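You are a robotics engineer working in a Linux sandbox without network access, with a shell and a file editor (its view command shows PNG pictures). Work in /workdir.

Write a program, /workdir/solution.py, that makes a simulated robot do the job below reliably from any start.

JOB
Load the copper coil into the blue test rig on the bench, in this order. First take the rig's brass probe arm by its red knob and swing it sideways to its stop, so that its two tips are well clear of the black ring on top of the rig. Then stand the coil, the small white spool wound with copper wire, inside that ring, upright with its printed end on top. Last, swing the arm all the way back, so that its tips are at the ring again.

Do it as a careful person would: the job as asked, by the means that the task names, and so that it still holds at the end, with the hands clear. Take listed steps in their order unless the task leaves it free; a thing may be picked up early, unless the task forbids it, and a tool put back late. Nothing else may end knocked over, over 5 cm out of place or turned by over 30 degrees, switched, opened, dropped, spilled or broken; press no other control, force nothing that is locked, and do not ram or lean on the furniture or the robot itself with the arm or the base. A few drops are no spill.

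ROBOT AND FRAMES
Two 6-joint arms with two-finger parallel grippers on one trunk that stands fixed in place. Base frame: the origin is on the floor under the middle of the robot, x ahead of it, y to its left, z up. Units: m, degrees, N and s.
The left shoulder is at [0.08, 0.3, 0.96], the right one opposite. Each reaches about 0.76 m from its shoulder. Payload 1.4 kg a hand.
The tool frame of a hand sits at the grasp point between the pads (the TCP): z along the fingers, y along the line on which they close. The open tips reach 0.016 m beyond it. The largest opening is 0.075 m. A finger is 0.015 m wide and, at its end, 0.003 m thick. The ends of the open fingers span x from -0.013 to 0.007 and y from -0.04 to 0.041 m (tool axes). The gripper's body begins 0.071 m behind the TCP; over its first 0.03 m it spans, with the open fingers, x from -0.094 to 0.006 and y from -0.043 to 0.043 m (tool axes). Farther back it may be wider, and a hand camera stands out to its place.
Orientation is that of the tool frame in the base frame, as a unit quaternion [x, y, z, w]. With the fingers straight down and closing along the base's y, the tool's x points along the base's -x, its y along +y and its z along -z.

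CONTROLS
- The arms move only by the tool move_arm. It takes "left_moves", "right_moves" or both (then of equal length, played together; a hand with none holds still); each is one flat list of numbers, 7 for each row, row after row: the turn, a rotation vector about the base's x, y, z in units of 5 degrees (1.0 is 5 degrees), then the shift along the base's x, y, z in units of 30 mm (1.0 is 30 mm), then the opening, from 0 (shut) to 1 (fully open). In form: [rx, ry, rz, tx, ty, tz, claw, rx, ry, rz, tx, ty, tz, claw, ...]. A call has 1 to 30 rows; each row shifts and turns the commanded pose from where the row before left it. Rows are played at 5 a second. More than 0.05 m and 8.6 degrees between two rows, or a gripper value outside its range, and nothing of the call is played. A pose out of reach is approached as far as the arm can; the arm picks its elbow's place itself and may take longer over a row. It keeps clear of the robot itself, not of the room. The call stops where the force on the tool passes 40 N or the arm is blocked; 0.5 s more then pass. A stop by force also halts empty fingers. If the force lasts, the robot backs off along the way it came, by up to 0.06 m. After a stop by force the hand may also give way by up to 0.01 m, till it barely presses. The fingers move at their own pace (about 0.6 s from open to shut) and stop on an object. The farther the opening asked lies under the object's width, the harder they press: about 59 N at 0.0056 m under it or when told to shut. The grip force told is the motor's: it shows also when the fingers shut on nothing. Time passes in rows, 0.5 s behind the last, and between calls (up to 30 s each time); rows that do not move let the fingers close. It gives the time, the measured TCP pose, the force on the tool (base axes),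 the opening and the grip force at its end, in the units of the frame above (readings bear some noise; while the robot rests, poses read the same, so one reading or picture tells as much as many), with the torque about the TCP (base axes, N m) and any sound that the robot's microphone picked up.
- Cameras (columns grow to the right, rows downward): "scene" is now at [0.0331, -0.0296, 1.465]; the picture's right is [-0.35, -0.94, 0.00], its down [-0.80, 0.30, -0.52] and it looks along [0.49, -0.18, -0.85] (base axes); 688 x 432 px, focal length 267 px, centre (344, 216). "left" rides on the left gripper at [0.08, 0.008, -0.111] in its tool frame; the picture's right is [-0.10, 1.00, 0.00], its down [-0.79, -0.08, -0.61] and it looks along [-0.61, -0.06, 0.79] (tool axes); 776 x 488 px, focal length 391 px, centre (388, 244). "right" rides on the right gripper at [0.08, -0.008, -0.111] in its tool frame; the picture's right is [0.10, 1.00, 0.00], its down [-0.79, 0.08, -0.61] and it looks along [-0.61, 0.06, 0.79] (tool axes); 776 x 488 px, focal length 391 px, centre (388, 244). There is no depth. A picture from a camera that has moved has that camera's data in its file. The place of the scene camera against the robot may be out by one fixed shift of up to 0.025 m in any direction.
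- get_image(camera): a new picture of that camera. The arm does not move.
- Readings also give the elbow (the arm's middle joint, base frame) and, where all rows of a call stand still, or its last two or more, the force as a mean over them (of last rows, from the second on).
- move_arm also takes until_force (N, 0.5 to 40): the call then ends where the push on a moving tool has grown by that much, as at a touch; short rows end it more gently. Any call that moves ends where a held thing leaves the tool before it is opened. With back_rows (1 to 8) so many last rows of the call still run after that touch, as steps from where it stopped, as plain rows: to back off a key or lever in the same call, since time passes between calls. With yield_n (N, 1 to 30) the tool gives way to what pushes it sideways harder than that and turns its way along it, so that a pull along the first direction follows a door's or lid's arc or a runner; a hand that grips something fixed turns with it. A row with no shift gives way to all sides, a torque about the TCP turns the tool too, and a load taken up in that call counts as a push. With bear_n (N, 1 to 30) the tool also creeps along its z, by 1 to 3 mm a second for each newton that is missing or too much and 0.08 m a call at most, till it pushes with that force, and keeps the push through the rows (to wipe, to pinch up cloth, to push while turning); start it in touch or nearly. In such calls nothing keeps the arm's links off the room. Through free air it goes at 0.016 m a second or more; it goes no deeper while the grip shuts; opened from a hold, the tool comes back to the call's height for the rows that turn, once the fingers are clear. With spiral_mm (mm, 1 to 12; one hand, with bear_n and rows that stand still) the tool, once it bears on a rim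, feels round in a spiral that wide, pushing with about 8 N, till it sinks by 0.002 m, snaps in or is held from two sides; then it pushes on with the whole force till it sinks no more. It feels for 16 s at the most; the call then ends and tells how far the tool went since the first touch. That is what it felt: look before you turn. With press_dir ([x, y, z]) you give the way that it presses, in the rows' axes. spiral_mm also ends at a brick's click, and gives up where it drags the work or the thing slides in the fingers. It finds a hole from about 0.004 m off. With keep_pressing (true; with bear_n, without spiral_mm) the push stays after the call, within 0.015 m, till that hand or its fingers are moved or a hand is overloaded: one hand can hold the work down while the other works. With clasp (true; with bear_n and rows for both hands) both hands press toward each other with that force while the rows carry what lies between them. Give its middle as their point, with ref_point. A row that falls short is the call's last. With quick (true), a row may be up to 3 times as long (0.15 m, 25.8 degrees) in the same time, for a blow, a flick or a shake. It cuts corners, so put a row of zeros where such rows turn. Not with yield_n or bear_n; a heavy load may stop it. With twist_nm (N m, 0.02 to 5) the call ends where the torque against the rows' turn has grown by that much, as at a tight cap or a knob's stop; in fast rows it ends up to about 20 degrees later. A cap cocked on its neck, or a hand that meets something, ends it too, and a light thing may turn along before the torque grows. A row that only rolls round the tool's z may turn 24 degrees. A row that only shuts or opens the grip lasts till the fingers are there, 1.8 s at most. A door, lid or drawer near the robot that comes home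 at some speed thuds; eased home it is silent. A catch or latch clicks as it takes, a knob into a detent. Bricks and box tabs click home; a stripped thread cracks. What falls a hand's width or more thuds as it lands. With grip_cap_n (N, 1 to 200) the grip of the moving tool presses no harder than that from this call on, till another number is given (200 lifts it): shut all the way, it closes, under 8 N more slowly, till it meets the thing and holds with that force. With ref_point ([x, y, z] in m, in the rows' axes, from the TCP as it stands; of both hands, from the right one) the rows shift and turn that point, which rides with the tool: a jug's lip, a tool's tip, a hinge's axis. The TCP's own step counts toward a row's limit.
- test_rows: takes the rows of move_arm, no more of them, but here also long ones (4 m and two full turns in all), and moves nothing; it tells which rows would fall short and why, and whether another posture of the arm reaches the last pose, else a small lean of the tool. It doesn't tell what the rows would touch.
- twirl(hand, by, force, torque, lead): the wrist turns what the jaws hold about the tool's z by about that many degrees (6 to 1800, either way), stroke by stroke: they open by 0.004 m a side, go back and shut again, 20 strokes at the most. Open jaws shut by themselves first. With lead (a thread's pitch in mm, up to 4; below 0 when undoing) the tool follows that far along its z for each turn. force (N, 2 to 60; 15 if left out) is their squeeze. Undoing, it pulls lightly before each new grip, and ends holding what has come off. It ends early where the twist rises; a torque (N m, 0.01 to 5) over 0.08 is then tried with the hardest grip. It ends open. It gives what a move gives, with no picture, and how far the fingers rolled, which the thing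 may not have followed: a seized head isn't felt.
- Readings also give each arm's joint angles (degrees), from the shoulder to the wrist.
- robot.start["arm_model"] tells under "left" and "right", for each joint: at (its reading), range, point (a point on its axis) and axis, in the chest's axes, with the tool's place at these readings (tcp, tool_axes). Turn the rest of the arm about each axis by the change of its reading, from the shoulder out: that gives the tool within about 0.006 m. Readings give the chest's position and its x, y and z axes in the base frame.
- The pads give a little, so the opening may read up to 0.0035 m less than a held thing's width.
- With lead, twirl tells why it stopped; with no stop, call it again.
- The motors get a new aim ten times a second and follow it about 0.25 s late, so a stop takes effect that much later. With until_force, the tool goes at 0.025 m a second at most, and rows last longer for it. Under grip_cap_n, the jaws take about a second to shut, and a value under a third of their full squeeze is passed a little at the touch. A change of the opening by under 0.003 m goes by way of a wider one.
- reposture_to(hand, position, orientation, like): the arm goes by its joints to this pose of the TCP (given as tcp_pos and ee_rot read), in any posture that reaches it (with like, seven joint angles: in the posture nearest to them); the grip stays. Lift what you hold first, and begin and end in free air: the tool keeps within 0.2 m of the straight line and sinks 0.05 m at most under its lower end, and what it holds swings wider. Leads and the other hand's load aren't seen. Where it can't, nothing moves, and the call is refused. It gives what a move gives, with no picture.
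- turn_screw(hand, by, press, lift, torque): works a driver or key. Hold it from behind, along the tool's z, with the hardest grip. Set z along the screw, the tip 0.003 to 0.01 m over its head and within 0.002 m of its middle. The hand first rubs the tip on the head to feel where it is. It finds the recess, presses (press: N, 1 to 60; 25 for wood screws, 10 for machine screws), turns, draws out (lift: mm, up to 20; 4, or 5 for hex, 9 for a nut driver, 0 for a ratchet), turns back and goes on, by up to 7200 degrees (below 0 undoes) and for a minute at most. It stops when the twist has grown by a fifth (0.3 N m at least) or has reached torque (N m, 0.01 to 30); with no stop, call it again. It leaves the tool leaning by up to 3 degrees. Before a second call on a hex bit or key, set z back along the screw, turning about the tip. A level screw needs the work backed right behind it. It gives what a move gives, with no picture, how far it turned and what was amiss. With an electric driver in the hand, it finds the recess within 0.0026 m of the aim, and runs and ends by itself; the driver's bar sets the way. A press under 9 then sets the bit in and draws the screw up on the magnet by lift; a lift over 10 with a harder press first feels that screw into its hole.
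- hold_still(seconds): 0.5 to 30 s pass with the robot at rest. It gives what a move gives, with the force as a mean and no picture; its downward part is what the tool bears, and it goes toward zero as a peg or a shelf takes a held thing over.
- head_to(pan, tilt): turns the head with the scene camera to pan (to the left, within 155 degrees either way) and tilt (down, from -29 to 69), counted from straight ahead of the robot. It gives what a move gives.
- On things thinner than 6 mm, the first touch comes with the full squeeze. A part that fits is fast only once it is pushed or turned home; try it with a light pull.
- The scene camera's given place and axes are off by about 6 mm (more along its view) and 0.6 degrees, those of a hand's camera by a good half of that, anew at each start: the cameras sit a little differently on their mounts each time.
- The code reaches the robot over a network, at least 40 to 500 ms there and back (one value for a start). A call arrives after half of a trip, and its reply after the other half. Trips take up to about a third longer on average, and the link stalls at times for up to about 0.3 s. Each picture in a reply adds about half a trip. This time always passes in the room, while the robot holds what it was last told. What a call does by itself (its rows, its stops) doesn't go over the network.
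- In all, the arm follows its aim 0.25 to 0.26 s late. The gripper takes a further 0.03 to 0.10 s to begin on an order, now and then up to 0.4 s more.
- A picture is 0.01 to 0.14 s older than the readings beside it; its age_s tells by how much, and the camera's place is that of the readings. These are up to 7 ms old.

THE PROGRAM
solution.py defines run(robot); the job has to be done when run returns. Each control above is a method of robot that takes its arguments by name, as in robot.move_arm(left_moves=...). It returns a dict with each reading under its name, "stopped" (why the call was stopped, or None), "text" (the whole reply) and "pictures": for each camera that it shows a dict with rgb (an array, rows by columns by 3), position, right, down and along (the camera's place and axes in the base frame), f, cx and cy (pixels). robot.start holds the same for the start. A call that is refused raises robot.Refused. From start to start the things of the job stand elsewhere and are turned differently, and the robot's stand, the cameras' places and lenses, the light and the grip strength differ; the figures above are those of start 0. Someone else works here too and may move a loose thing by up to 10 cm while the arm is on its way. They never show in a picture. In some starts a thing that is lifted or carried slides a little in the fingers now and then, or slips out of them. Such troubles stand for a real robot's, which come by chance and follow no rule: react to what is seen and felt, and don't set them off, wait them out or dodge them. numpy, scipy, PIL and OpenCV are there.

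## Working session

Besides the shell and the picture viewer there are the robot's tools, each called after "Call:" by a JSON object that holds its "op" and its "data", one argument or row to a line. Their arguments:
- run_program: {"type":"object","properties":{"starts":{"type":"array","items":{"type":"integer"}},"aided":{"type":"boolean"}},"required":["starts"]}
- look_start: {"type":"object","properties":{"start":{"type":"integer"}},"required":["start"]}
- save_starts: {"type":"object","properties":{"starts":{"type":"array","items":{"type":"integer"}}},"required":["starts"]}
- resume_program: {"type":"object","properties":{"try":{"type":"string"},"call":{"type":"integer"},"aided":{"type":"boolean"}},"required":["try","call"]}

Start 0 reads:
time: 0.0
left_tcp_pos: [0.3053, 0.3005, 1.0331]
left_ee_rot: [0.005, 1.0, 0.004, 0.0]
left_ft_force: [-0.2, -0.4, -0.4]
left_ft_torque: [0.0, 0.02, -0.01]
left_grip_width: 0.075
left_grip_force: 0.0
left_joint angles: [0.2, 4.8, 0.0, 87.4, 87.8, 90.5, -0.3]
left_elbow: [0.1021, 0.2999, 1.2231]
right_tcp_pos: [0.2379, -0.4609, 1.0341]
right_ee_rot: [0.002, 1.0, 0.001, 0.004]
right_ft_force: [-0.5, 0.3, 0.5]
right_ft_torque: [-0.01, 0.0, 0.0]
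right_grip_width: 0.075
right_grip_force: 0.1
right_joint angles: [-36.2, 1.3, 0.0, 90.8, 87.6, 89.7, -36.0]
right_elbow: [0.081, -0.315, 1.224]
chest position: [0.0, -0.0, 0.9601]
chest axes: [[1.0, 0.0, 0.0], [0.0, 1.0, 0.0], [0.0, 0.0, 1.0]]
head pan, tilt: [-20.5, 58.5]
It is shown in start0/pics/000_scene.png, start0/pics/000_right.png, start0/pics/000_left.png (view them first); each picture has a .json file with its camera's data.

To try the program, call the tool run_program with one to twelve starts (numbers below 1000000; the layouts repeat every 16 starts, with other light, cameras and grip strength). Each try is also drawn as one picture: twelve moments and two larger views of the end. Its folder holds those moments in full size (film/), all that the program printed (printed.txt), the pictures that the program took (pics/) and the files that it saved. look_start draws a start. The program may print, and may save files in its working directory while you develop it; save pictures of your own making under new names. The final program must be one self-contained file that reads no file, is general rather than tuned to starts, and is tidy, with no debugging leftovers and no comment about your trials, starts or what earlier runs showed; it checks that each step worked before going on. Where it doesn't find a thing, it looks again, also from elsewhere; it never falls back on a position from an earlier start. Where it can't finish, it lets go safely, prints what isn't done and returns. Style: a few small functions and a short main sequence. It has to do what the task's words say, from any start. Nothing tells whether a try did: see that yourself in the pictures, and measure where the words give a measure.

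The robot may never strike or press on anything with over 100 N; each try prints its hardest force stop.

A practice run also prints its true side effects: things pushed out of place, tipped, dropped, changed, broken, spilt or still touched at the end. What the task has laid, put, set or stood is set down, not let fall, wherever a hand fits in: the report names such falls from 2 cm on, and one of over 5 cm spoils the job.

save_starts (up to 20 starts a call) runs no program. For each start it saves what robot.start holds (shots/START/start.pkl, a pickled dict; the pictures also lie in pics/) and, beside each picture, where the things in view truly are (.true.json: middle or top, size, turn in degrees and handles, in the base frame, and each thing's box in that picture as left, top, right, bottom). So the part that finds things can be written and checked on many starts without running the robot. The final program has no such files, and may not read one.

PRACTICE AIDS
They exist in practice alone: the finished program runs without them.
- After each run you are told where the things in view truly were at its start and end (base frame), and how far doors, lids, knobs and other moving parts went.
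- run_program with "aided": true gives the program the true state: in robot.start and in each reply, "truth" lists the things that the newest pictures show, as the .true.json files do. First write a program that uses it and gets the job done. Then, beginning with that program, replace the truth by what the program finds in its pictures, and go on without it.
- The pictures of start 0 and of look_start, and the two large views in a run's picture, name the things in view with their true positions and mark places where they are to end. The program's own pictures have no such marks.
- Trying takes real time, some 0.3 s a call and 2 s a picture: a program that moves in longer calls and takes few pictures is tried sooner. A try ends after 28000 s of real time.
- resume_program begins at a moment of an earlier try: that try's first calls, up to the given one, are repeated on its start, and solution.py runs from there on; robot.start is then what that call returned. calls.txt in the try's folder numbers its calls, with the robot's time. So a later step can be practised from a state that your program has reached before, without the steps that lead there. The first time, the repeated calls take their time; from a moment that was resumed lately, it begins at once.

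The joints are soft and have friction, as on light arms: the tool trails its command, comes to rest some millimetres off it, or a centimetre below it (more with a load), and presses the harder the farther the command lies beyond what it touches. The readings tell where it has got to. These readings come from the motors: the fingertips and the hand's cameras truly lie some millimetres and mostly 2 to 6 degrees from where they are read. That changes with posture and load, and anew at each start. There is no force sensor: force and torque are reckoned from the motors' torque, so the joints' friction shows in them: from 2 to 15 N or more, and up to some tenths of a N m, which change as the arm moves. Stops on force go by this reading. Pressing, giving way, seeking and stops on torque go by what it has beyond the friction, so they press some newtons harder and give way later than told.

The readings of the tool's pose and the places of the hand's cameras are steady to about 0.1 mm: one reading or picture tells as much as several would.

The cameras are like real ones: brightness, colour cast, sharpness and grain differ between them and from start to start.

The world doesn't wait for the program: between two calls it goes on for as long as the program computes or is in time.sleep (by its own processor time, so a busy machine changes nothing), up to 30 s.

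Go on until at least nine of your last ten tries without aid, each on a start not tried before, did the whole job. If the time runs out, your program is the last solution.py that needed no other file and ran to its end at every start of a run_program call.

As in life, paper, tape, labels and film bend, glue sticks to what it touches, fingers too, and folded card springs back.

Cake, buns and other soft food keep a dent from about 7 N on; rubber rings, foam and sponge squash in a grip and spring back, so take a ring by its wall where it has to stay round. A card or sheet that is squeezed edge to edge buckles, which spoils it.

```bash
cd /workdir; ls -laR . | head -50; cat start0/pics/*.json; nproc; free -g; python3 -c "import cv2, scipy, numpy, sys; print(cv2.__version__, scipy.__version__, numpy.__version__, sys.version)"
```

```text
.:
total 16
drwxr-xr-x  4 agent agent 4096 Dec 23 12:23 .
drwxr-xr-x 22 root  root  4096 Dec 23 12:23 ..
drwxr-xr-x  2 agent agent 4096 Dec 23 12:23 pics
drwxr-xr-x  3 agent agent 4096 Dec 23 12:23 start0

./pics:
total 8
drwxr-xr-x 2 agent agent 4096 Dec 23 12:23 .
drwxr-xr-x 4 agent agent 4096 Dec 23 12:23 ..

./start0:
total 12
drwxr-xr-x 3 agent agent 4096 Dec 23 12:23 .
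drwxr-xr-x 4 agent agent 4096 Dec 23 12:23 ..
drwxr-xr-x 2 agent agent 4096 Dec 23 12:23 pics

./start0/pics:
total 1408
drwxr-xr-x 2 agent agent   4096 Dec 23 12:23 .
drwxr-xr-x 3 agent agent   4096 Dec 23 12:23 ..
-rw-r--r-- 1 agent agent    198 Jan  1  1970 000_left.json
-rw-r--r-- 1 agent agent 482433 Jan  1  1970 000_left.png
-rw-r--r-- 1 agent agent    198 Jan  1  1970 000_right.json
-rw-r--r-- 1 agent agent 483363 Jan  1  1970 000_right.png
-rw-r--r-- 1 agent agent    199 Jan  1  1970 000_scene.json
-rw-r--r-- 1 agent agent 448364 Jan  1  1970 000_scene.png
{"position": [0.225, 0.3075, 1.1447], "right": [0.1078, 0.9942, 0.0079], "down": [0.7867, -0.0902, 0.6108], "along": [0.6079, -0.0596, -0.7918], "f": 391.4, "cx": 388.0, "cy": 244.0, "age_s": 0.042}{"position": [0.157, -0.4686, 1.1437], "right": [-0.0933, 0.9956, 0.0012], "down": [0.7839, 0.0728, 0.6166], "along": [0.6139, 0.0584, -0.7873], "f": 391.4, "cx": 388.0, "cy": 244.0, "age_s": 0.019}{"position": [0.0331, -0.0296, 1.465], "right": [-0.3498, -0.9368, 0.0], "down": [-0.7989, 0.2983, -0.5222], "along": [0.4893, -0.1827, -0.8528], "f": 267.1, "cx": 344.0, "cy": 216.0, "age_s": 0.023}2
               total        used        free      shared  buff/cache   available
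Mem:               3           0           3           0           0           3
Swap:              0           0           0
4.12.0 1.16.1 2.3.5 3.13.15 (main, Aug  5 2026, 12:25:43) [GCC 15.3.0]
```

View /workdir/start0/pics/000_scene.png

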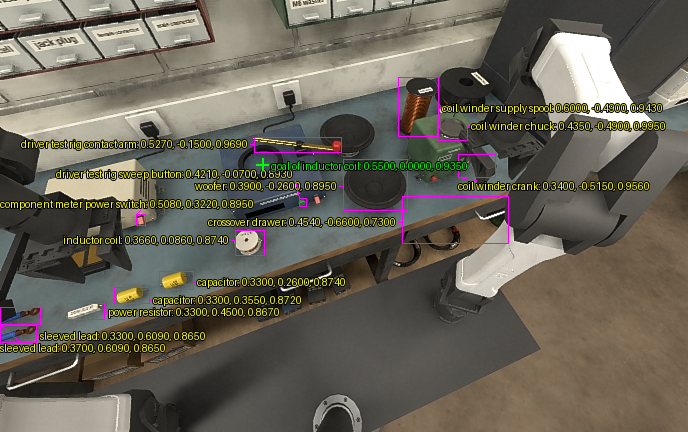

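View /workdir/start0/pics/000_right.png

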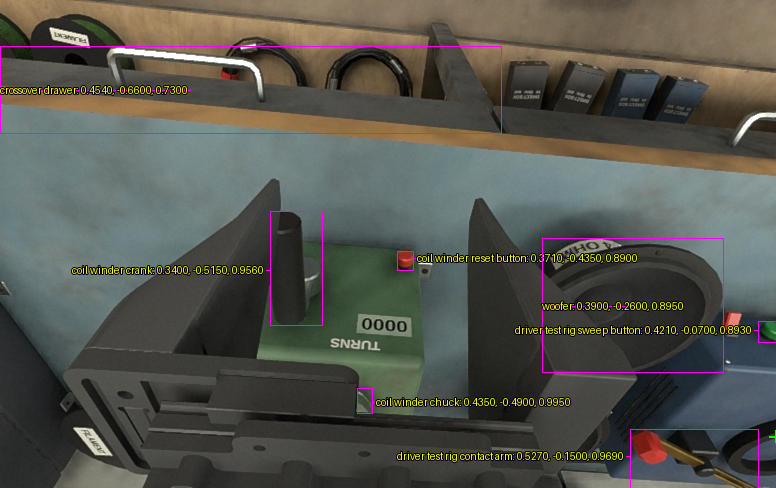

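View /workdir/start0/pics/000_left.png

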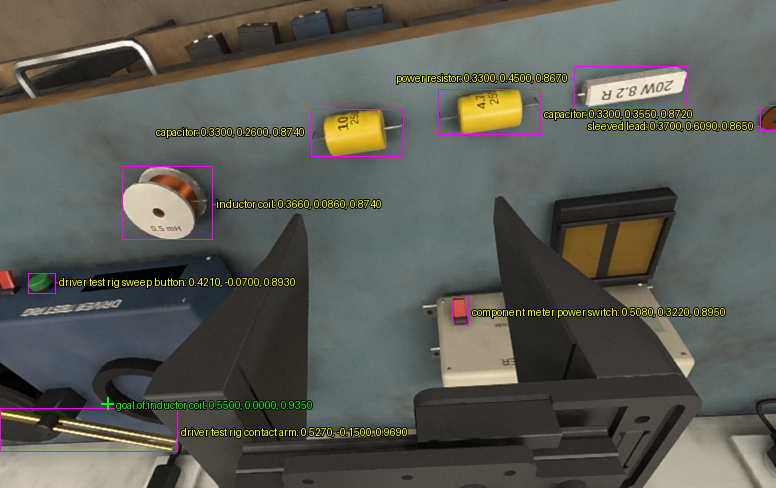

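Call:
{"op": "save_starts", "data": {
  "starts": [0,1,2,3,4,5,6,7,8,9,10,11,12,13,14,15]
}}

```text
shots/0: start.pkl, pics/000_scene.true.json, pics/000_right.true.json, pics/000_left.true.json
shots/1: start.pkl, pics/000_scene.true.json, pics/000_right.true.json, pics/000_left.true.json
shots/2: start.pkl, pics/000_scene.true.json, pics/000_right.true.json, pics/000_left.true.json
shots/3: start.pkl, pics/000_scene.true.json, pics/000_right.true.json, pics/000_left.true.json
shots/4: start.pkl, pics/000_scene.true.json, pics/000_right.true.json, pics/000_left.true.json
shots/5: start.pkl, pics/000_scene.true.json, pics/000_right.true.json, pics/000_left.true.json
shots/6: start.pkl, pics/000_scene.true.json, pics/000_right.true.json, pics/000_left.true.json
shots/7: start.pkl, pics/000_scene.true.json, pics/000_right.true.json, pics/000_left.true.json
shots/8: start.pkl, pics/000_scene.true.json, pics/000_right.true.json, pics/000_left.true.json
shots/9: start.pkl, pics/000_scene.true.json, pics/000_right.true.json, pics/000_left.true.json
shots/10: start.pkl, pics/000_scene.true.json, pics/000_right.true.json, pics/000_left.true.json
shots/11: start.pkl, pics/000_scene.true.json, pics/000_right.true.json, pics/000_left.true.json
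shots/12: start.pkl, pics/000_scene.true.json, pics/000_right.true.json, pics/000_left.true.json
shots/13: start.pkl, pics/000_scene.true.json, pics/000_right.true.json, pics/000_left.true.json
shots/14: start.pkl, pics/000_scene.true.json, pics/000_right.true.json, pics/000_left.true.json
shots/15: start.pkl, pics/000_scene.true.json, pics/000_right.true.json, pics/000_left.true.json
```

```bash
cd /workdir; ls -R shots/0; cat shots/0/pics/000_scene.true.json; echo; python3 -c "
import pickle
d=pickle.load(open('shots/0/start.pkl','rb'))
for k,v in d.items():
    if k=='pictures':
        for c,p in v.items(): print(c,{a:(b.shape if a=='rgb' else b) for a,b in p.items()})
    else: print(k,':',v)
"
```

```text
shots/0:
pics
start.pkl

shots/0/pics:
000_left.json
000_left.png
000_left.true.json
000_right.json
000_right.png
000_right.true.json
000_scene.json
000_scene.png
000_scene.true.json
{"time_s": 0.0, "things": [{"name": "driver test rig contact arm", "centre": [0.527, -0.15, 0.969], "handles": [[0.5, -0.197, 0.978]], "moves": "turns", "axis": [0.0, 0.0, 1.0], "pivot": [0.55, -0.11, 0.96], "now": 60.0, "shut_open": [0.0, 60.0], "box": [254, 137, 341, 152]}, {"name": "inductor coil", "centre": [0.366, 0.086, 0.874], "size": [0.07, 0.056, 0.028], "yaw": 83.0, "tilt": 0, "foot_top_z": [0.86, 0.888], "box": [235, 230, 264, 255]}, {"name": "driver test rig cradle", "top": [0.55, 0.0, 0.935], "size": [0.092, 0.092], "yaw": -90.0}, {"name": "coil winder crank", "centre": [0.34, -0.515, 0.956], "handles": [[0.318, -0.515, 0.971]], "moves": "turns", "axis": [1.0, 0.0, 0.0], "pivot": [0.378, -0.515, 0.926], "now": 0.0, "shut_open": [0.0, 360.0], "box": [458, 154, 495, 177]}, {"name": "capacitor", "centre": [0.33, 0.26, 0.874], "size": [0.07, 0.028, 0.028], "yaw": -90.0, "tilt":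 0, "foot_top_z": [0.86, 0.888], "box": [159, 271, 193, 289]}, {"name": "capacitor", "centre": [0.33, 0.355, 0.872], "size": [0.07, 0.024, 0.024], "yaw": -90.0, "tilt": 0, "foot_top_z": [0.86, 0.884], "box": [114, 287, 149, 303]}, {"name": "coil winder reset button", "centre": [0.371, -0.435, 0.89], "handles": [[0.367, -0.435, 0.89]], "moves": "slides", "axis": [1.0, 0.0, 0.0], "now": -0.0, "shut_open": [0.0, 0.004]}, {"name": "coil winder chuck", "centre": [0.435, -0.49, 0.995], "moves": "turns", "axis": [0.0, 0.0, 1.0], "pivot": [0.435, -0.49, 0.995], "now": 0.0, "shut_open": [0.0, 360.0], "box": [437, 117, 467, 140]}, {"name": "power resistor", "centre": [0.33, 0.45, 0.867], "size": [0.07, 0.014, 0.014], "yaw": -90.0, "tilt": 0, "foot_top_z": [0.86, 0.874], "box": [67, 303, 104, 319]}, {"name": "component meter power switch", "centre": [0.508, 0.322, 0.895], "handles": [[0.505, 0.322, 0.893]], "moves": "turns", "axis": [0.0, 1.0, 0.0], "pivot": [0.52, 0.322, 0.9], "now": -25.0, "shut_open": [-25.0, 25.0], "box": [136, 214, 145, 225]}, {"name": "woofer", "centre": [0.39, -0.26, 0.895], "size": [0.162, 0.162, 0.071], "yaw": -90.0, "tilt": 0, "foot_top_z": [0.86, 0.931], "box": [343, 159, 407, 210]}, {"name": "sleeved lead", "centre": [0.33, 0.609, 0.865], "size": [0.123, 0.018, 0.009], "yaw": -90.0, "tilt": 0, "foot_top_z": [0.86, 0.869], "box": [0, 325, 36, 342]}, {"name": "sleeved lead", "centre": [0.37, 0.609, 0.865], "size": [0.123, 0.018, 0.009], "yaw": -90.0, "tilt": 0, "foot_top_z": [0.86, 0.869], "box": [0, 307, 40, 324]}, {"name": "coil winder supply spool", "centre": [0.6, -0.49, 0.943], "moves": "turns", "axis": [0.0, 0.0, 1.0], "pivot": [0.6, -0.49, 0.94], "now": 0.0, "shut_open": [0.0, 360.0], "box": [398, 77, 438, 136]}, {"name": "driver test rig sweep button",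 "centre": [0.421, -0.07, 0.893], "handles": [[0.417, -0.07, 0.893]], "moves": "slides", "axis": [1.0, 0.0, 0.0], "now": -0.0, "shut_open": [0.0, 0.004], "box": [299, 198, 306, 206]}, {"name": "crossover drawer", "centre": [0.454, -0.66, 0.73], "handles": [[0.263, -0.66, 0.745]], "moves": "slides", "axis": [-1.0, 0.0, 0.0], "now": 0.0, "shut_open": [0.0, 0.38], "box": [402, 196, 508, 243]}]}
stopped : None
text : time: 0.0
left_tcp_pos: [0.3053, 0.3005, 1.0331]
left_ee_rot: [0.005, 1.0, 0.004, 0.0]
left_ft_force: [-0.2, -0.4, -0.4]
left_ft_torque: [0.0, 0.02, -0.01]
left_grip_width: 0.075
left_grip_force: 0.0
left_joint angles: [0.2, 4.8, 0.0, 87.4, 87.8, 90.5, -0.3]
left_elbow: [0.1021, 0.2999, 1.2231]
right_tcp_pos: [0.2379, -0.4609, 1.0341]
right_ee_rot: [0.002, 1.0, 0.001, 0.004]
right_ft_force: [-0.5, 0.3, 0.5]
right_ft_torque: [-0.01, 0.0, 0.0]
right_grip_width: 0.075
right_grip_force: 0.1
right_joint angles: [-36.2, 1.3, 0.0, 90.8, 87.6, 89.7, -36.0]
right_elbow: [0.081, -0.315, 1.224]
chest position: [0.0, -0.0, 0.9601]
chest axes: [[1.0, 0.0, 0.0], [0.0, 1.0, 0.0], [0.0, 0.0, 1.0]]
head pan, tilt: [-20.5, 58.5]
time : 0.0
left_tcp_pos : [0.3053, 0.3005, 1.0331]
left_ee_rot : [0.005, 1.0, 0.004, 0.0]
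left_ft_force : [-0.2, -0.4, -0.4]
left_ft_torque : [0.0, 0.02, -0.01]
left_grip_width : 0.075
left_grip_force : 0.0
left_joint angles : [0.2, 4.8, 0.0, 87.4, 87.8, 90.5, -0.3]
left_elbow : [0.1021, 0.2999, 1.2231]
right_tcp_pos : [0.2379, -0.4609, 1.0341]
right_ee_rot : [0.002, 1.0, 0.001, 0.004]
right_ft_force : [-0.5, 0.3, 0.5]
right_ft_torque : [-0.01, 0.0, 0.0]
right_grip_width : 0.075
right_grip_force : 0.1
right_joint angles : [-36.2, 1.3, 0.0, 90.8, 87.6, 89.7, -36.0]
right_elbow : [0.081, -0.315, 1.224]
chest position : [0.0, -0.0, 0.9601]
chest axes : [[1.0, 0.0, 0.0], [0.0, 1.0, 0.0], [0.0, 0.0, 1.0]]
head pan, tilt : [-20.5, 58.5]
scene {'position': array([ 0.0331, -0.0296,  1.465 ]), 'right': array([-0.3498, -0.9368,  0.    ]), 'down': array([-0.7989,  0.2983, -0.5222]), 'along': array([ 0.4893, -0.1827, -0.8528]), 'f': 267.1, 'cx': 344.0, 'cy': 216.0, 'age_s': 0.023, 'rgb': (432, 688, 3)}
right {'position': array([ 0.157 , -0.4686,  1.1437]), 'right': array([-0.0933,  0.9956,  0.0012]), 'down': array([0.7839, 0.0728, 0.6166]), 'along': array([ 0.6139,  0.0584, -0.7873]), 'f': 391.4, 'cx': 388.0, 'cy': 244.0, 'age_s': 0.019, 'rgb': (488, 776, 3)}
left {'position': array([0.225 , 0.3075, 1.1447]), 'right': array([0.1078, 0.9942, 0.0079]), 'down': array([ 0.7867, -0.0902,  0.6108]), 'along': array([ 0.6079, -0.0596, -0.7918]), 'f': 391.4, 'cx': 388.0, 'cy': 244.0, 'age_s': 0.042, 'rgb': (488, 776, 3)}
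arm_model : {'left': {'at': [0.24, 4.82, 0.0, 87.43, 87.76, 90.47, -0.34], 'range': [[-148.0, 173.0], [-88.0, 118.0], [0.0, 0.0], [2.0, 175.0], [-88.0, 88.0], [2.0, 178.0], [-118.0, 118.0]], 'point': [[0.06, 0.3, -0.0409], [0.08, 0.2999, 0.0], [0.08, 0.2999, 0.0], [0.1022, 0.2998, 0.2631], [0.3493, 0.2987, 0.3134], [0.3888, 0.2986, 0.2394], [0.3493, 0.2991, 0.2041]], 'axis': [[0.0, 0.0, -1.0], [0.0042, 1.0, 0.0], [0.0, 0.0, 0.0], [0.0042, 1.0, 0.0], [0.0042, 1.0, 0.0], [1.0, -0.0042, -0.0002], [0.0001, -0.0081, 1.0]], 'slides': [False, False, False, False, False, False, False], 'tcp': [0.3053, 0.3006, 0.0731], 'tool_axes': [[-1.0, 0.0102, 0.0002], [0.0102, 0.9999, 0.0081], [-0.0001, 0.0081, -1.0]]}, 'right': {'at': [-36.19, 1.34, 0.0, 90.78, 87.64, 89.71, -35.97], 'range': [[-148.0, 173.0], [-88.0, 118.0], [0.0, 0.0], [2.0, 175.0], [-88.0, 88.0], [2.0, 178.0], [-118.0, 118.0]], 'point': [[0.06, -0.3, -0.0409], [0.0762, -0.3118, 0.0], [0.0762, -0.3118, 0.0], [0.0811, -0.3154, 0.2639], [0.2805, -0.4613, 0.3148], [0.3126, -0.4849, 0.241], [0.281, -0.4615, 0.2055]], 'axis': [[0.0, 0.0, 1.0], [0.5905, 0.807, 0.0], [0.0, 0.0, 0.0], [0.5905, 0.807, 0.0], [0.5905, 0.807, 0.0], [-0.807, 0.5905, -0.0042], [0.0064, 0.0016, -1.0]], 'slides': [False, False, False, False, False, False, False], 'tcp': [0.2378, -0.4611, 0.0742], 'tool_axes': [[-1.0, 0.004, -0.0064], [0.004, 1.0, 0.0017], [0.0064, 0.0016, -1.0]]}}
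```

```bash
cd /workdir; python3 -c "
import pickle,json
for s in range(16):
    d=pickle.load(open(f'shots/{s}/start.pkl','rb'))
    T={}
    for c in ['scene','left','right']:
        for t in json.load(open(f'shots/{s}/pics/000_{c}.true.json'))['things']:
            T[t['name']]=t
    print(s,d['left_tcp_pos'],d['right_tcp_pos'],d['head pan, tilt'],d['chest position'], d['scene']['f'], d['left']['f'],d['scene']['position'])
    for n in ['driver test rig contact arm','inductor coil','driver test rig cradle','woofer','driver test rig sweep button']:
        t=T.get(n)
        if t: print('    ',{k:v for k,v in t.items() if k not in('moves','axis','shut_open')})
    print('    ',sorted(T))
"
python3 -c "
from PIL import Image
for k in range(4):
    W=Image.new('RGB',(688*2,432*2))
    for i in range(4):
        W.paste(Image.open(f'shots/{k*4+i}/pics/000_scene.png'),((i%2)*688,(i//2)*432))
    W.save(f'/tmp/m{k}.png')
"
```

```text
Traceback (most recent call last):
  File "<string>", line 9, in <module>
    print(s,d['left_tcp_pos'],d['right_tcp_pos'],d['head pan, tilt'],d['chest position'], d['scene']['f'], d['left']['f'],d['scene']['position'])
                                                                                          ~^^^^^^^^^
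KeyError: 'scene'
```

View /tmp/m0.png

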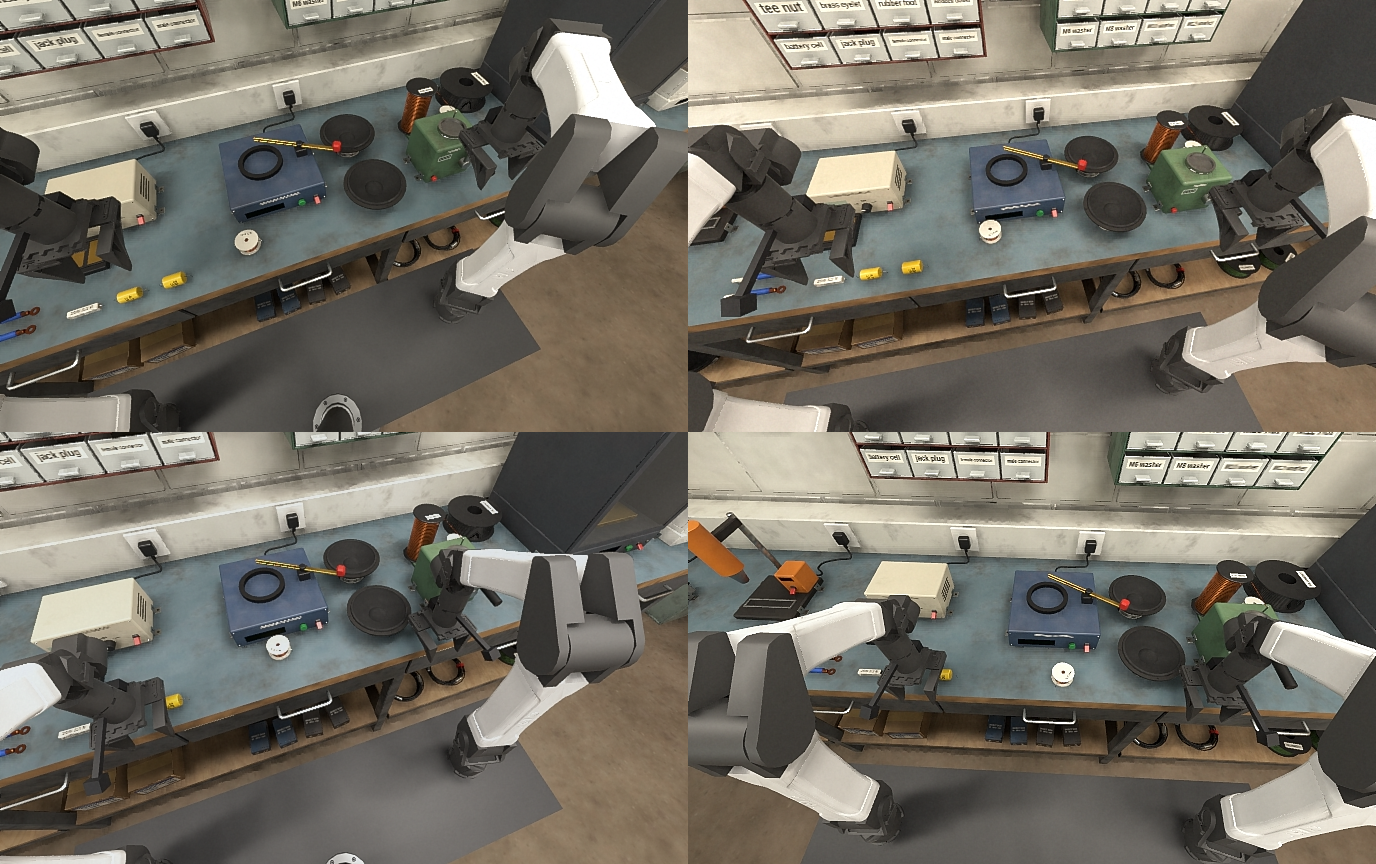

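View /tmp/m1.png

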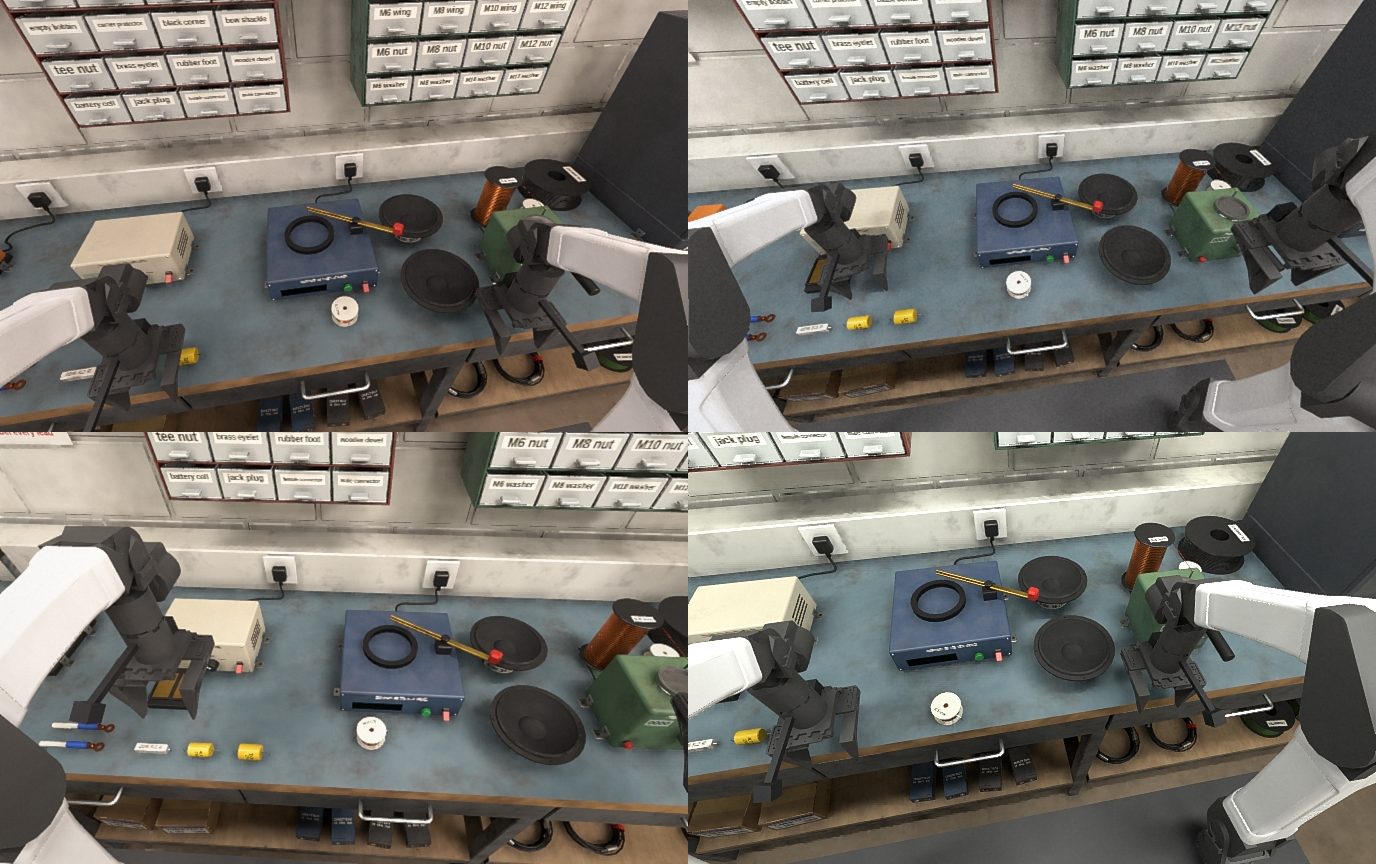

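```bash
cd /workdir; python3 -c "
import pickle,json
for s in range(16):
    d=pickle.load(open(f'shots/{s}/start.pkl','rb'))
    T={}
    for c in ['scene','left','right']:
        for t in json.load(open(f'shots/{s}/pics/000_{c}.true.json'))['things']:
            T[t['name']]=t
    P=d['pictures']
    print(s,d['left_tcp_pos'],d['right_tcp_pos'],d['head pan, tilt'],d['chest position'], P['scene']['f'], P['left']['f'],P['scene']['rgb'].shape,P['left']['rgb'].shape)
    t=T['driver test rig contact arm']; print('    arm',t['handles'],t['pivot'],t['now'], 'cradle',T['driver test rig cradle']['top'],T['driver test rig cradle']['yaw'])
    t=T['inductor coil']; print('    coil',t['centre'],t['size'],t['yaw'],t['tilt'],t['foot_top_z'], 'woofer', T['woofer']['centre'])
"

```

```text
0 [0.3053, 0.3005, 1.0331] [0.2379, -0.4609, 1.0341] [-20.5, 58.5] [0.0, -0.0, 0.9601] 267.1 391.4 (432, 688, 3) (488, 776, 3)
    arm [[0.5, -0.197, 0.978]] [0.55, -0.11, 0.96] 60.0 cradle [0.55, 0.0, 0.935] -90.0
    coil [0.366, 0.086, 0.874] [0.07, 0.056, 0.028] 83.0 0 [0.86, 0.888] woofer [0.39, -0.26, 0.895]
1 [0.3055, 0.3002, 1.0335] [0.237, -0.464, 1.0346] [-10.2, 54.5] [-0.0002, 0.0001, 0.96] 275.1 391.4 (432, 688, 3) (488, 776, 3)
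    arm [[0.55, -0.247, 0.978]] [0.6, -0.16, 0.96] 60.0 cradle [0.6, -0.05, 0.935] -90.0
    coil [0.448, 0.016, 0.874] [0.07, 0.056, 0.028] -66.0 0 [0.86, 0.888] woofer [0.44, -0.31, 0.895]
2 [0.3021, 0.2977, 0.886] [0.293, -0.3776, 0.8843] [-18.7, 57.4] [-0.0001, 0.0001, 0.9602] 283.4 391.4 (432, 688, 3) (488, 776, 3)
    arm [[0.55, -0.197, 0.978]] [0.6, -0.11, 0.96] 60.0 cradle [0.6, 0.0, 0.935] -90.0
    coil [0.444, 0.003, 0.874] [0.07, 0.056, 0.028] -117.0 0 [0.86, 0.888] woofer [0.64, -0.26, 0.895]
3 [0.3074, 0.302, 0.8849] [0.2936, -0.3784, 0.8845] [2.5, 55.5] [0.0, -0.0001, 0.96] 270.1 391.4 (432, 688, 3) (488, 776, 3)
    arm [[0.55, -0.197, 0.978]] [0.6, -0.11, 0.96] 60.0 cradle [0.6, 0.0, 0.935] -90.0
    coil [0.394, -0.046, 0.874] [0.07, 0.056, 0.028] -31.0 0 [0.86, 0.888] woofer [0.64, -0.26, 0.895]
4 [0.3065, 0.302, 0.8852] [0.2935, -0.3782, 0.8845] [-9.0, 43.3] [0.0, -0.0001, 0.9602] 326.6 391.4 (432, 688, 3) (488, 776, 3)
    arm [[0.55, -0.197, 0.978]] [0.6, -0.11, 0.96] 60.0 cradle [0.6, 0.0, 0.935] -90.0
    coil [0.426, -0.056, 0.874] [0.07, 0.056, 0.028] -175.0 0 [0.86, 0.888] woofer [0.64, -0.26, 0.895]
5 [0.397, 0.3025, 0.8846] [0.2357, -0.4599, 1.035] [-8.0, 48.7] [0.0001, -0.0001, 0.9601] 284.2 391.4 (432, 688, 3) (488, 776, 3)
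    arm [[0.5, -0.247, 0.978]] [0.55, -0.16, 0.96] 60.0 cradle [0.55, -0.05, 0.935] -90.0
    coil [0.372, -0.039, 0.874] [0.07, 0.056, 0.028] 32.0 0 [0.86, 0.888] woofer [0.39, -0.31, 0.895]
6 [0.3164, 0.3022, 1.0332] [0.2377, -0.4622, 1.0344] [2.8, 48.0] [0.0002, -0.0, 0.96] 352.5 391.4 (432, 688, 3) (488, 776, 3)
    arm [[0.5, -0.247, 0.978]] [0.55, -0.16, 0.96] 60.0 cradle [0.55, -0.05, 0.935] -90.0
    coil [0.38, -0.014, 0.874] [0.07, 0.056, 0.028] 105.0 0 [0.86, 0.888] woofer [0.39, -0.31, 0.895]
7 [0.3062, 0.3005, 0.8844] [0.3063, -0.3004, 0.884] [-10.1, 53.7] [0.0, 0.0, 0.96] 345.5 391.4 (432, 688, 3) (488, 776, 3)
    arm [[0.55, -0.097, 0.978]] [0.6, -0.01, 0.96] 60.0 cradle [0.6, 0.1, 0.935] -90.0
    coil [0.373, 0.102, 0.874] [0.07, 0.056, 0.028] -132.0 0 [0.86, 0.888] woofer [0.64, -0.16, 0.895]
8 [0.3072, 0.3001, 0.8849] [0.2924, -0.376, 0.8843] [-1.0, 46.1] [-0.0001, -0.0, 0.9601] 300.3 391.4 (432, 688, 3) (488, 776, 3)
    arm [[0.55, -0.197, 0.978]] [0.6, -0.11, 0.96] 60.0 cradle [0.6, 0.0, 0.935] -90.0
    coil [0.426, 0.159, 0.874] [0.07, 0.056, 0.028] 36.0 0 [0.86, 0.888] woofer [0.64, -0.26, 0.895]
9 [0.3066, 0.3003, 1.0333] [0.2379, -0.4614, 1.0342] [-6.6, 54.8] [-0.0001, 0.0002, 0.9601] 263.8 391.4 (432, 688, 3) (488, 776, 3)
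    arm [[0.55, -0.247, 0.978]] [0.6, -0.16, 0.96] 60.0 cradle [0.6, -0.05, 0.935] -90.0
    coil [0.36, -0.136, 0.874] [0.07, 0.056, 0.028] -141.0 0 [0.86, 0.888] woofer [0.44, -0.31, 0.895]
10 [0.3061, 0.3001, 0.8845] [0.3051, -0.3, 0.884] [3.7, 47.3] [-0.0, -0.0001, 0.9601] 298.3 391.4 (432, 688, 3) (488, 776, 3)
    arm [[0.55, -0.097, 0.978]] [0.6, -0.01, 0.96] 60.0 cradle [0.6, 0.1, 0.935] -90.0
    coil [0.37, 0.14, 0.874] [0.07, 0.056, 0.028] 165.0 0 [0.86, 0.888] woofer [0.64, -0.16, 0.895]
11 [0.3058, 0.3004, 1.0337] [0.2366, -0.4639, 1.0345] [-29.0, 45.9] [-0.0, -0.0002, 0.96] 263.7 391.4 (432, 688, 3) (488, 776, 3)
    arm [[0.5, -0.197, 0.978]] [0.55, -0.11, 0.96] 60.0 cradle [0.55, 0.0, 0.935] -90.0
    coil [0.341, -0.109, 0.874] [0.07, 0.056, 0.028] 8.0 0 [0.86, 0.888] woofer [0.39, -0.26, 0.895]
12 [0.3067, 0.3008, 1.0327] [0.2371, -0.4626, 1.0345] [-12.8, 54.6] [-0.0001, 0.0002, 0.9603] 273.4 391.4 (432, 688, 3) (488, 776, 3)
    arm [[0.5, -0.147, 0.978]] [0.55, -0.06, 0.96] 60.0 cradle [0.55, 0.05, 0.935] -90.0
    coil [0.373, 0.217, 0.874] [0.07, 0.056, 0.028] -65.0 0 [0.86, 0.888] woofer [0.39, -0.21, 0.895]
13 [0.3063, 0.3001, 0.8845] [0.2921, -0.378, 0.8843] [-9.5, 54.3] [-0.0, -0.0001, 0.9599] 356.5 391.4 (432, 688, 3) (488, 776, 3)
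    arm [[0.55, -0.197, 0.978]] [0.6, -0.11, 0.96] 60.0 cradle [0.6, 0.0, 0.935] -90.0
    coil [0.42, -0.055, 0.874] [0.07, 0.056, 0.028] 111.0 0 [0.86, 0.888] woofer [0.64, -0.26, 0.895]
14 [0.3064, 0.3001, 1.0329] [0.2363, -0.4633, 1.0346] [-29.5, 48.3] [0.0001, 0.0, 0.96] 344.7 391.4 (432, 688, 3) (488, 776, 3)
    arm [[0.5, -0.247, 0.978]] [0.55, -0.16, 0.96] 60.0 cradle [0.55, -0.05, 0.935] -90.0
    coil [0.355, -0.11, 0.874] [0.07, 0.056, 0.028] 129.0 0 [0.86, 0.888] woofer [0.39, -0.31, 0.895]
15 [0.3047, 0.298, 0.8871] [0.2927, -0.3781, 0.8843] [6.3, 49.4] [0.0001, -0.0002, 0.96] 276.5 391.4 (432, 688, 3) (488, 776, 3)
    arm [[0.55, -0.197, 0.978]] [0.6, -0.11, 0.96] 60.0 cradle [0.6, 0.0, 0.935] -90.0
    coil [0.365, -0.024, 0.874] [0.07, 0.056, 0.028] 133.0 0 [0.86, 0.888] woofer [0.64, -0.26, 0.895]
```

View /tmp/m2.png

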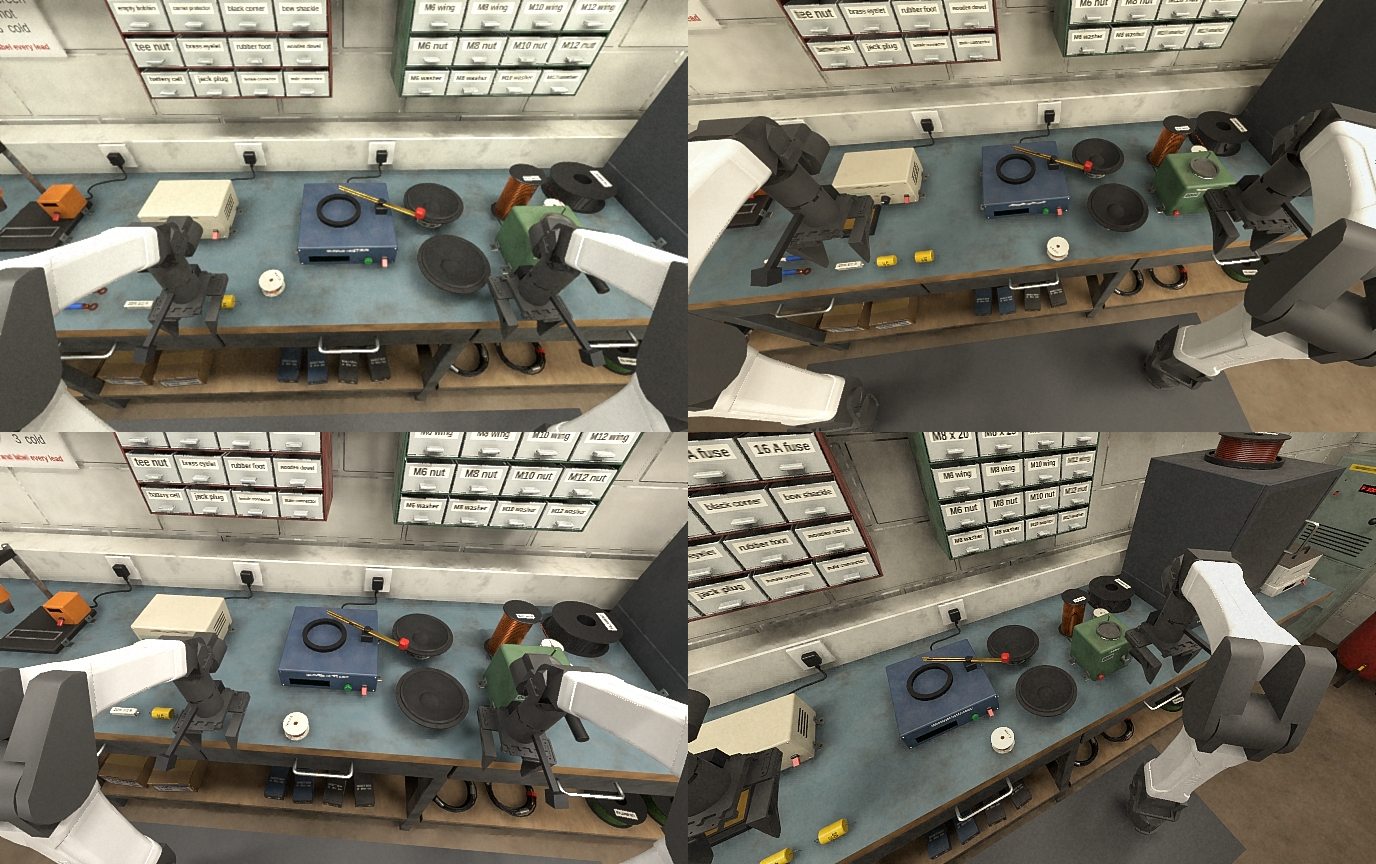

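View /tmp/m3.png

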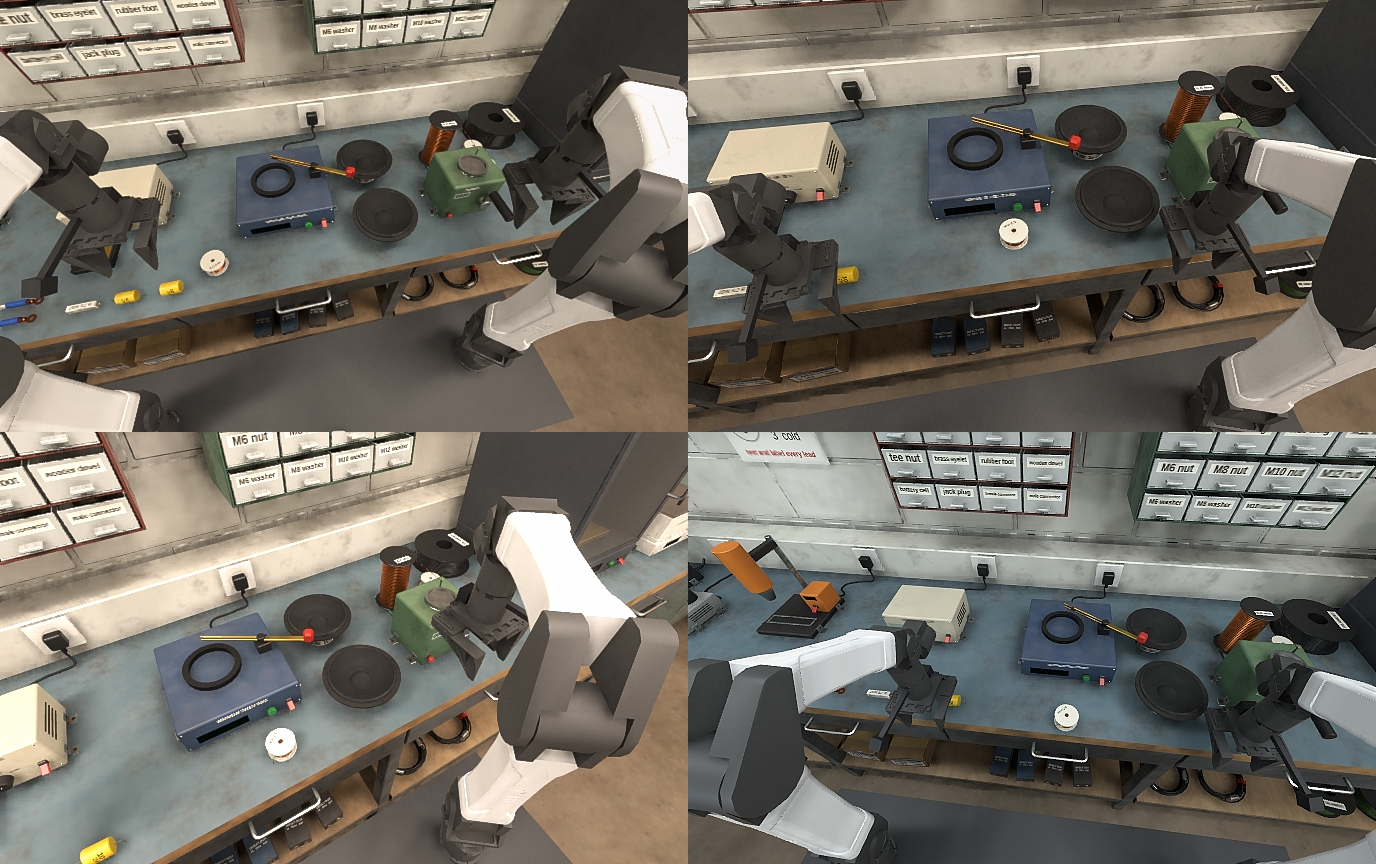

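```bash
cd /workdir; python3 -c "
from PIL import Image
a=Image.open('shots/13/pics/000_scene.png').crop((220,90,420,270)).resize((1000,900),Image.LANCZOS)
a.save('/tmp/a.png')
W=Image.new('RGB',(776*2,488*2))
for i,(s,c) in enumerate([(0,'left'),(0,'right'),(12,'left'),(7,'right')]):
    W.paste(Image.open(f'shots/{s}/pics/000_{c}.png'),((i%2)*776,(i//2)*488))
W.save('/tmp/b.png')
"
```

```text
(no output)
```

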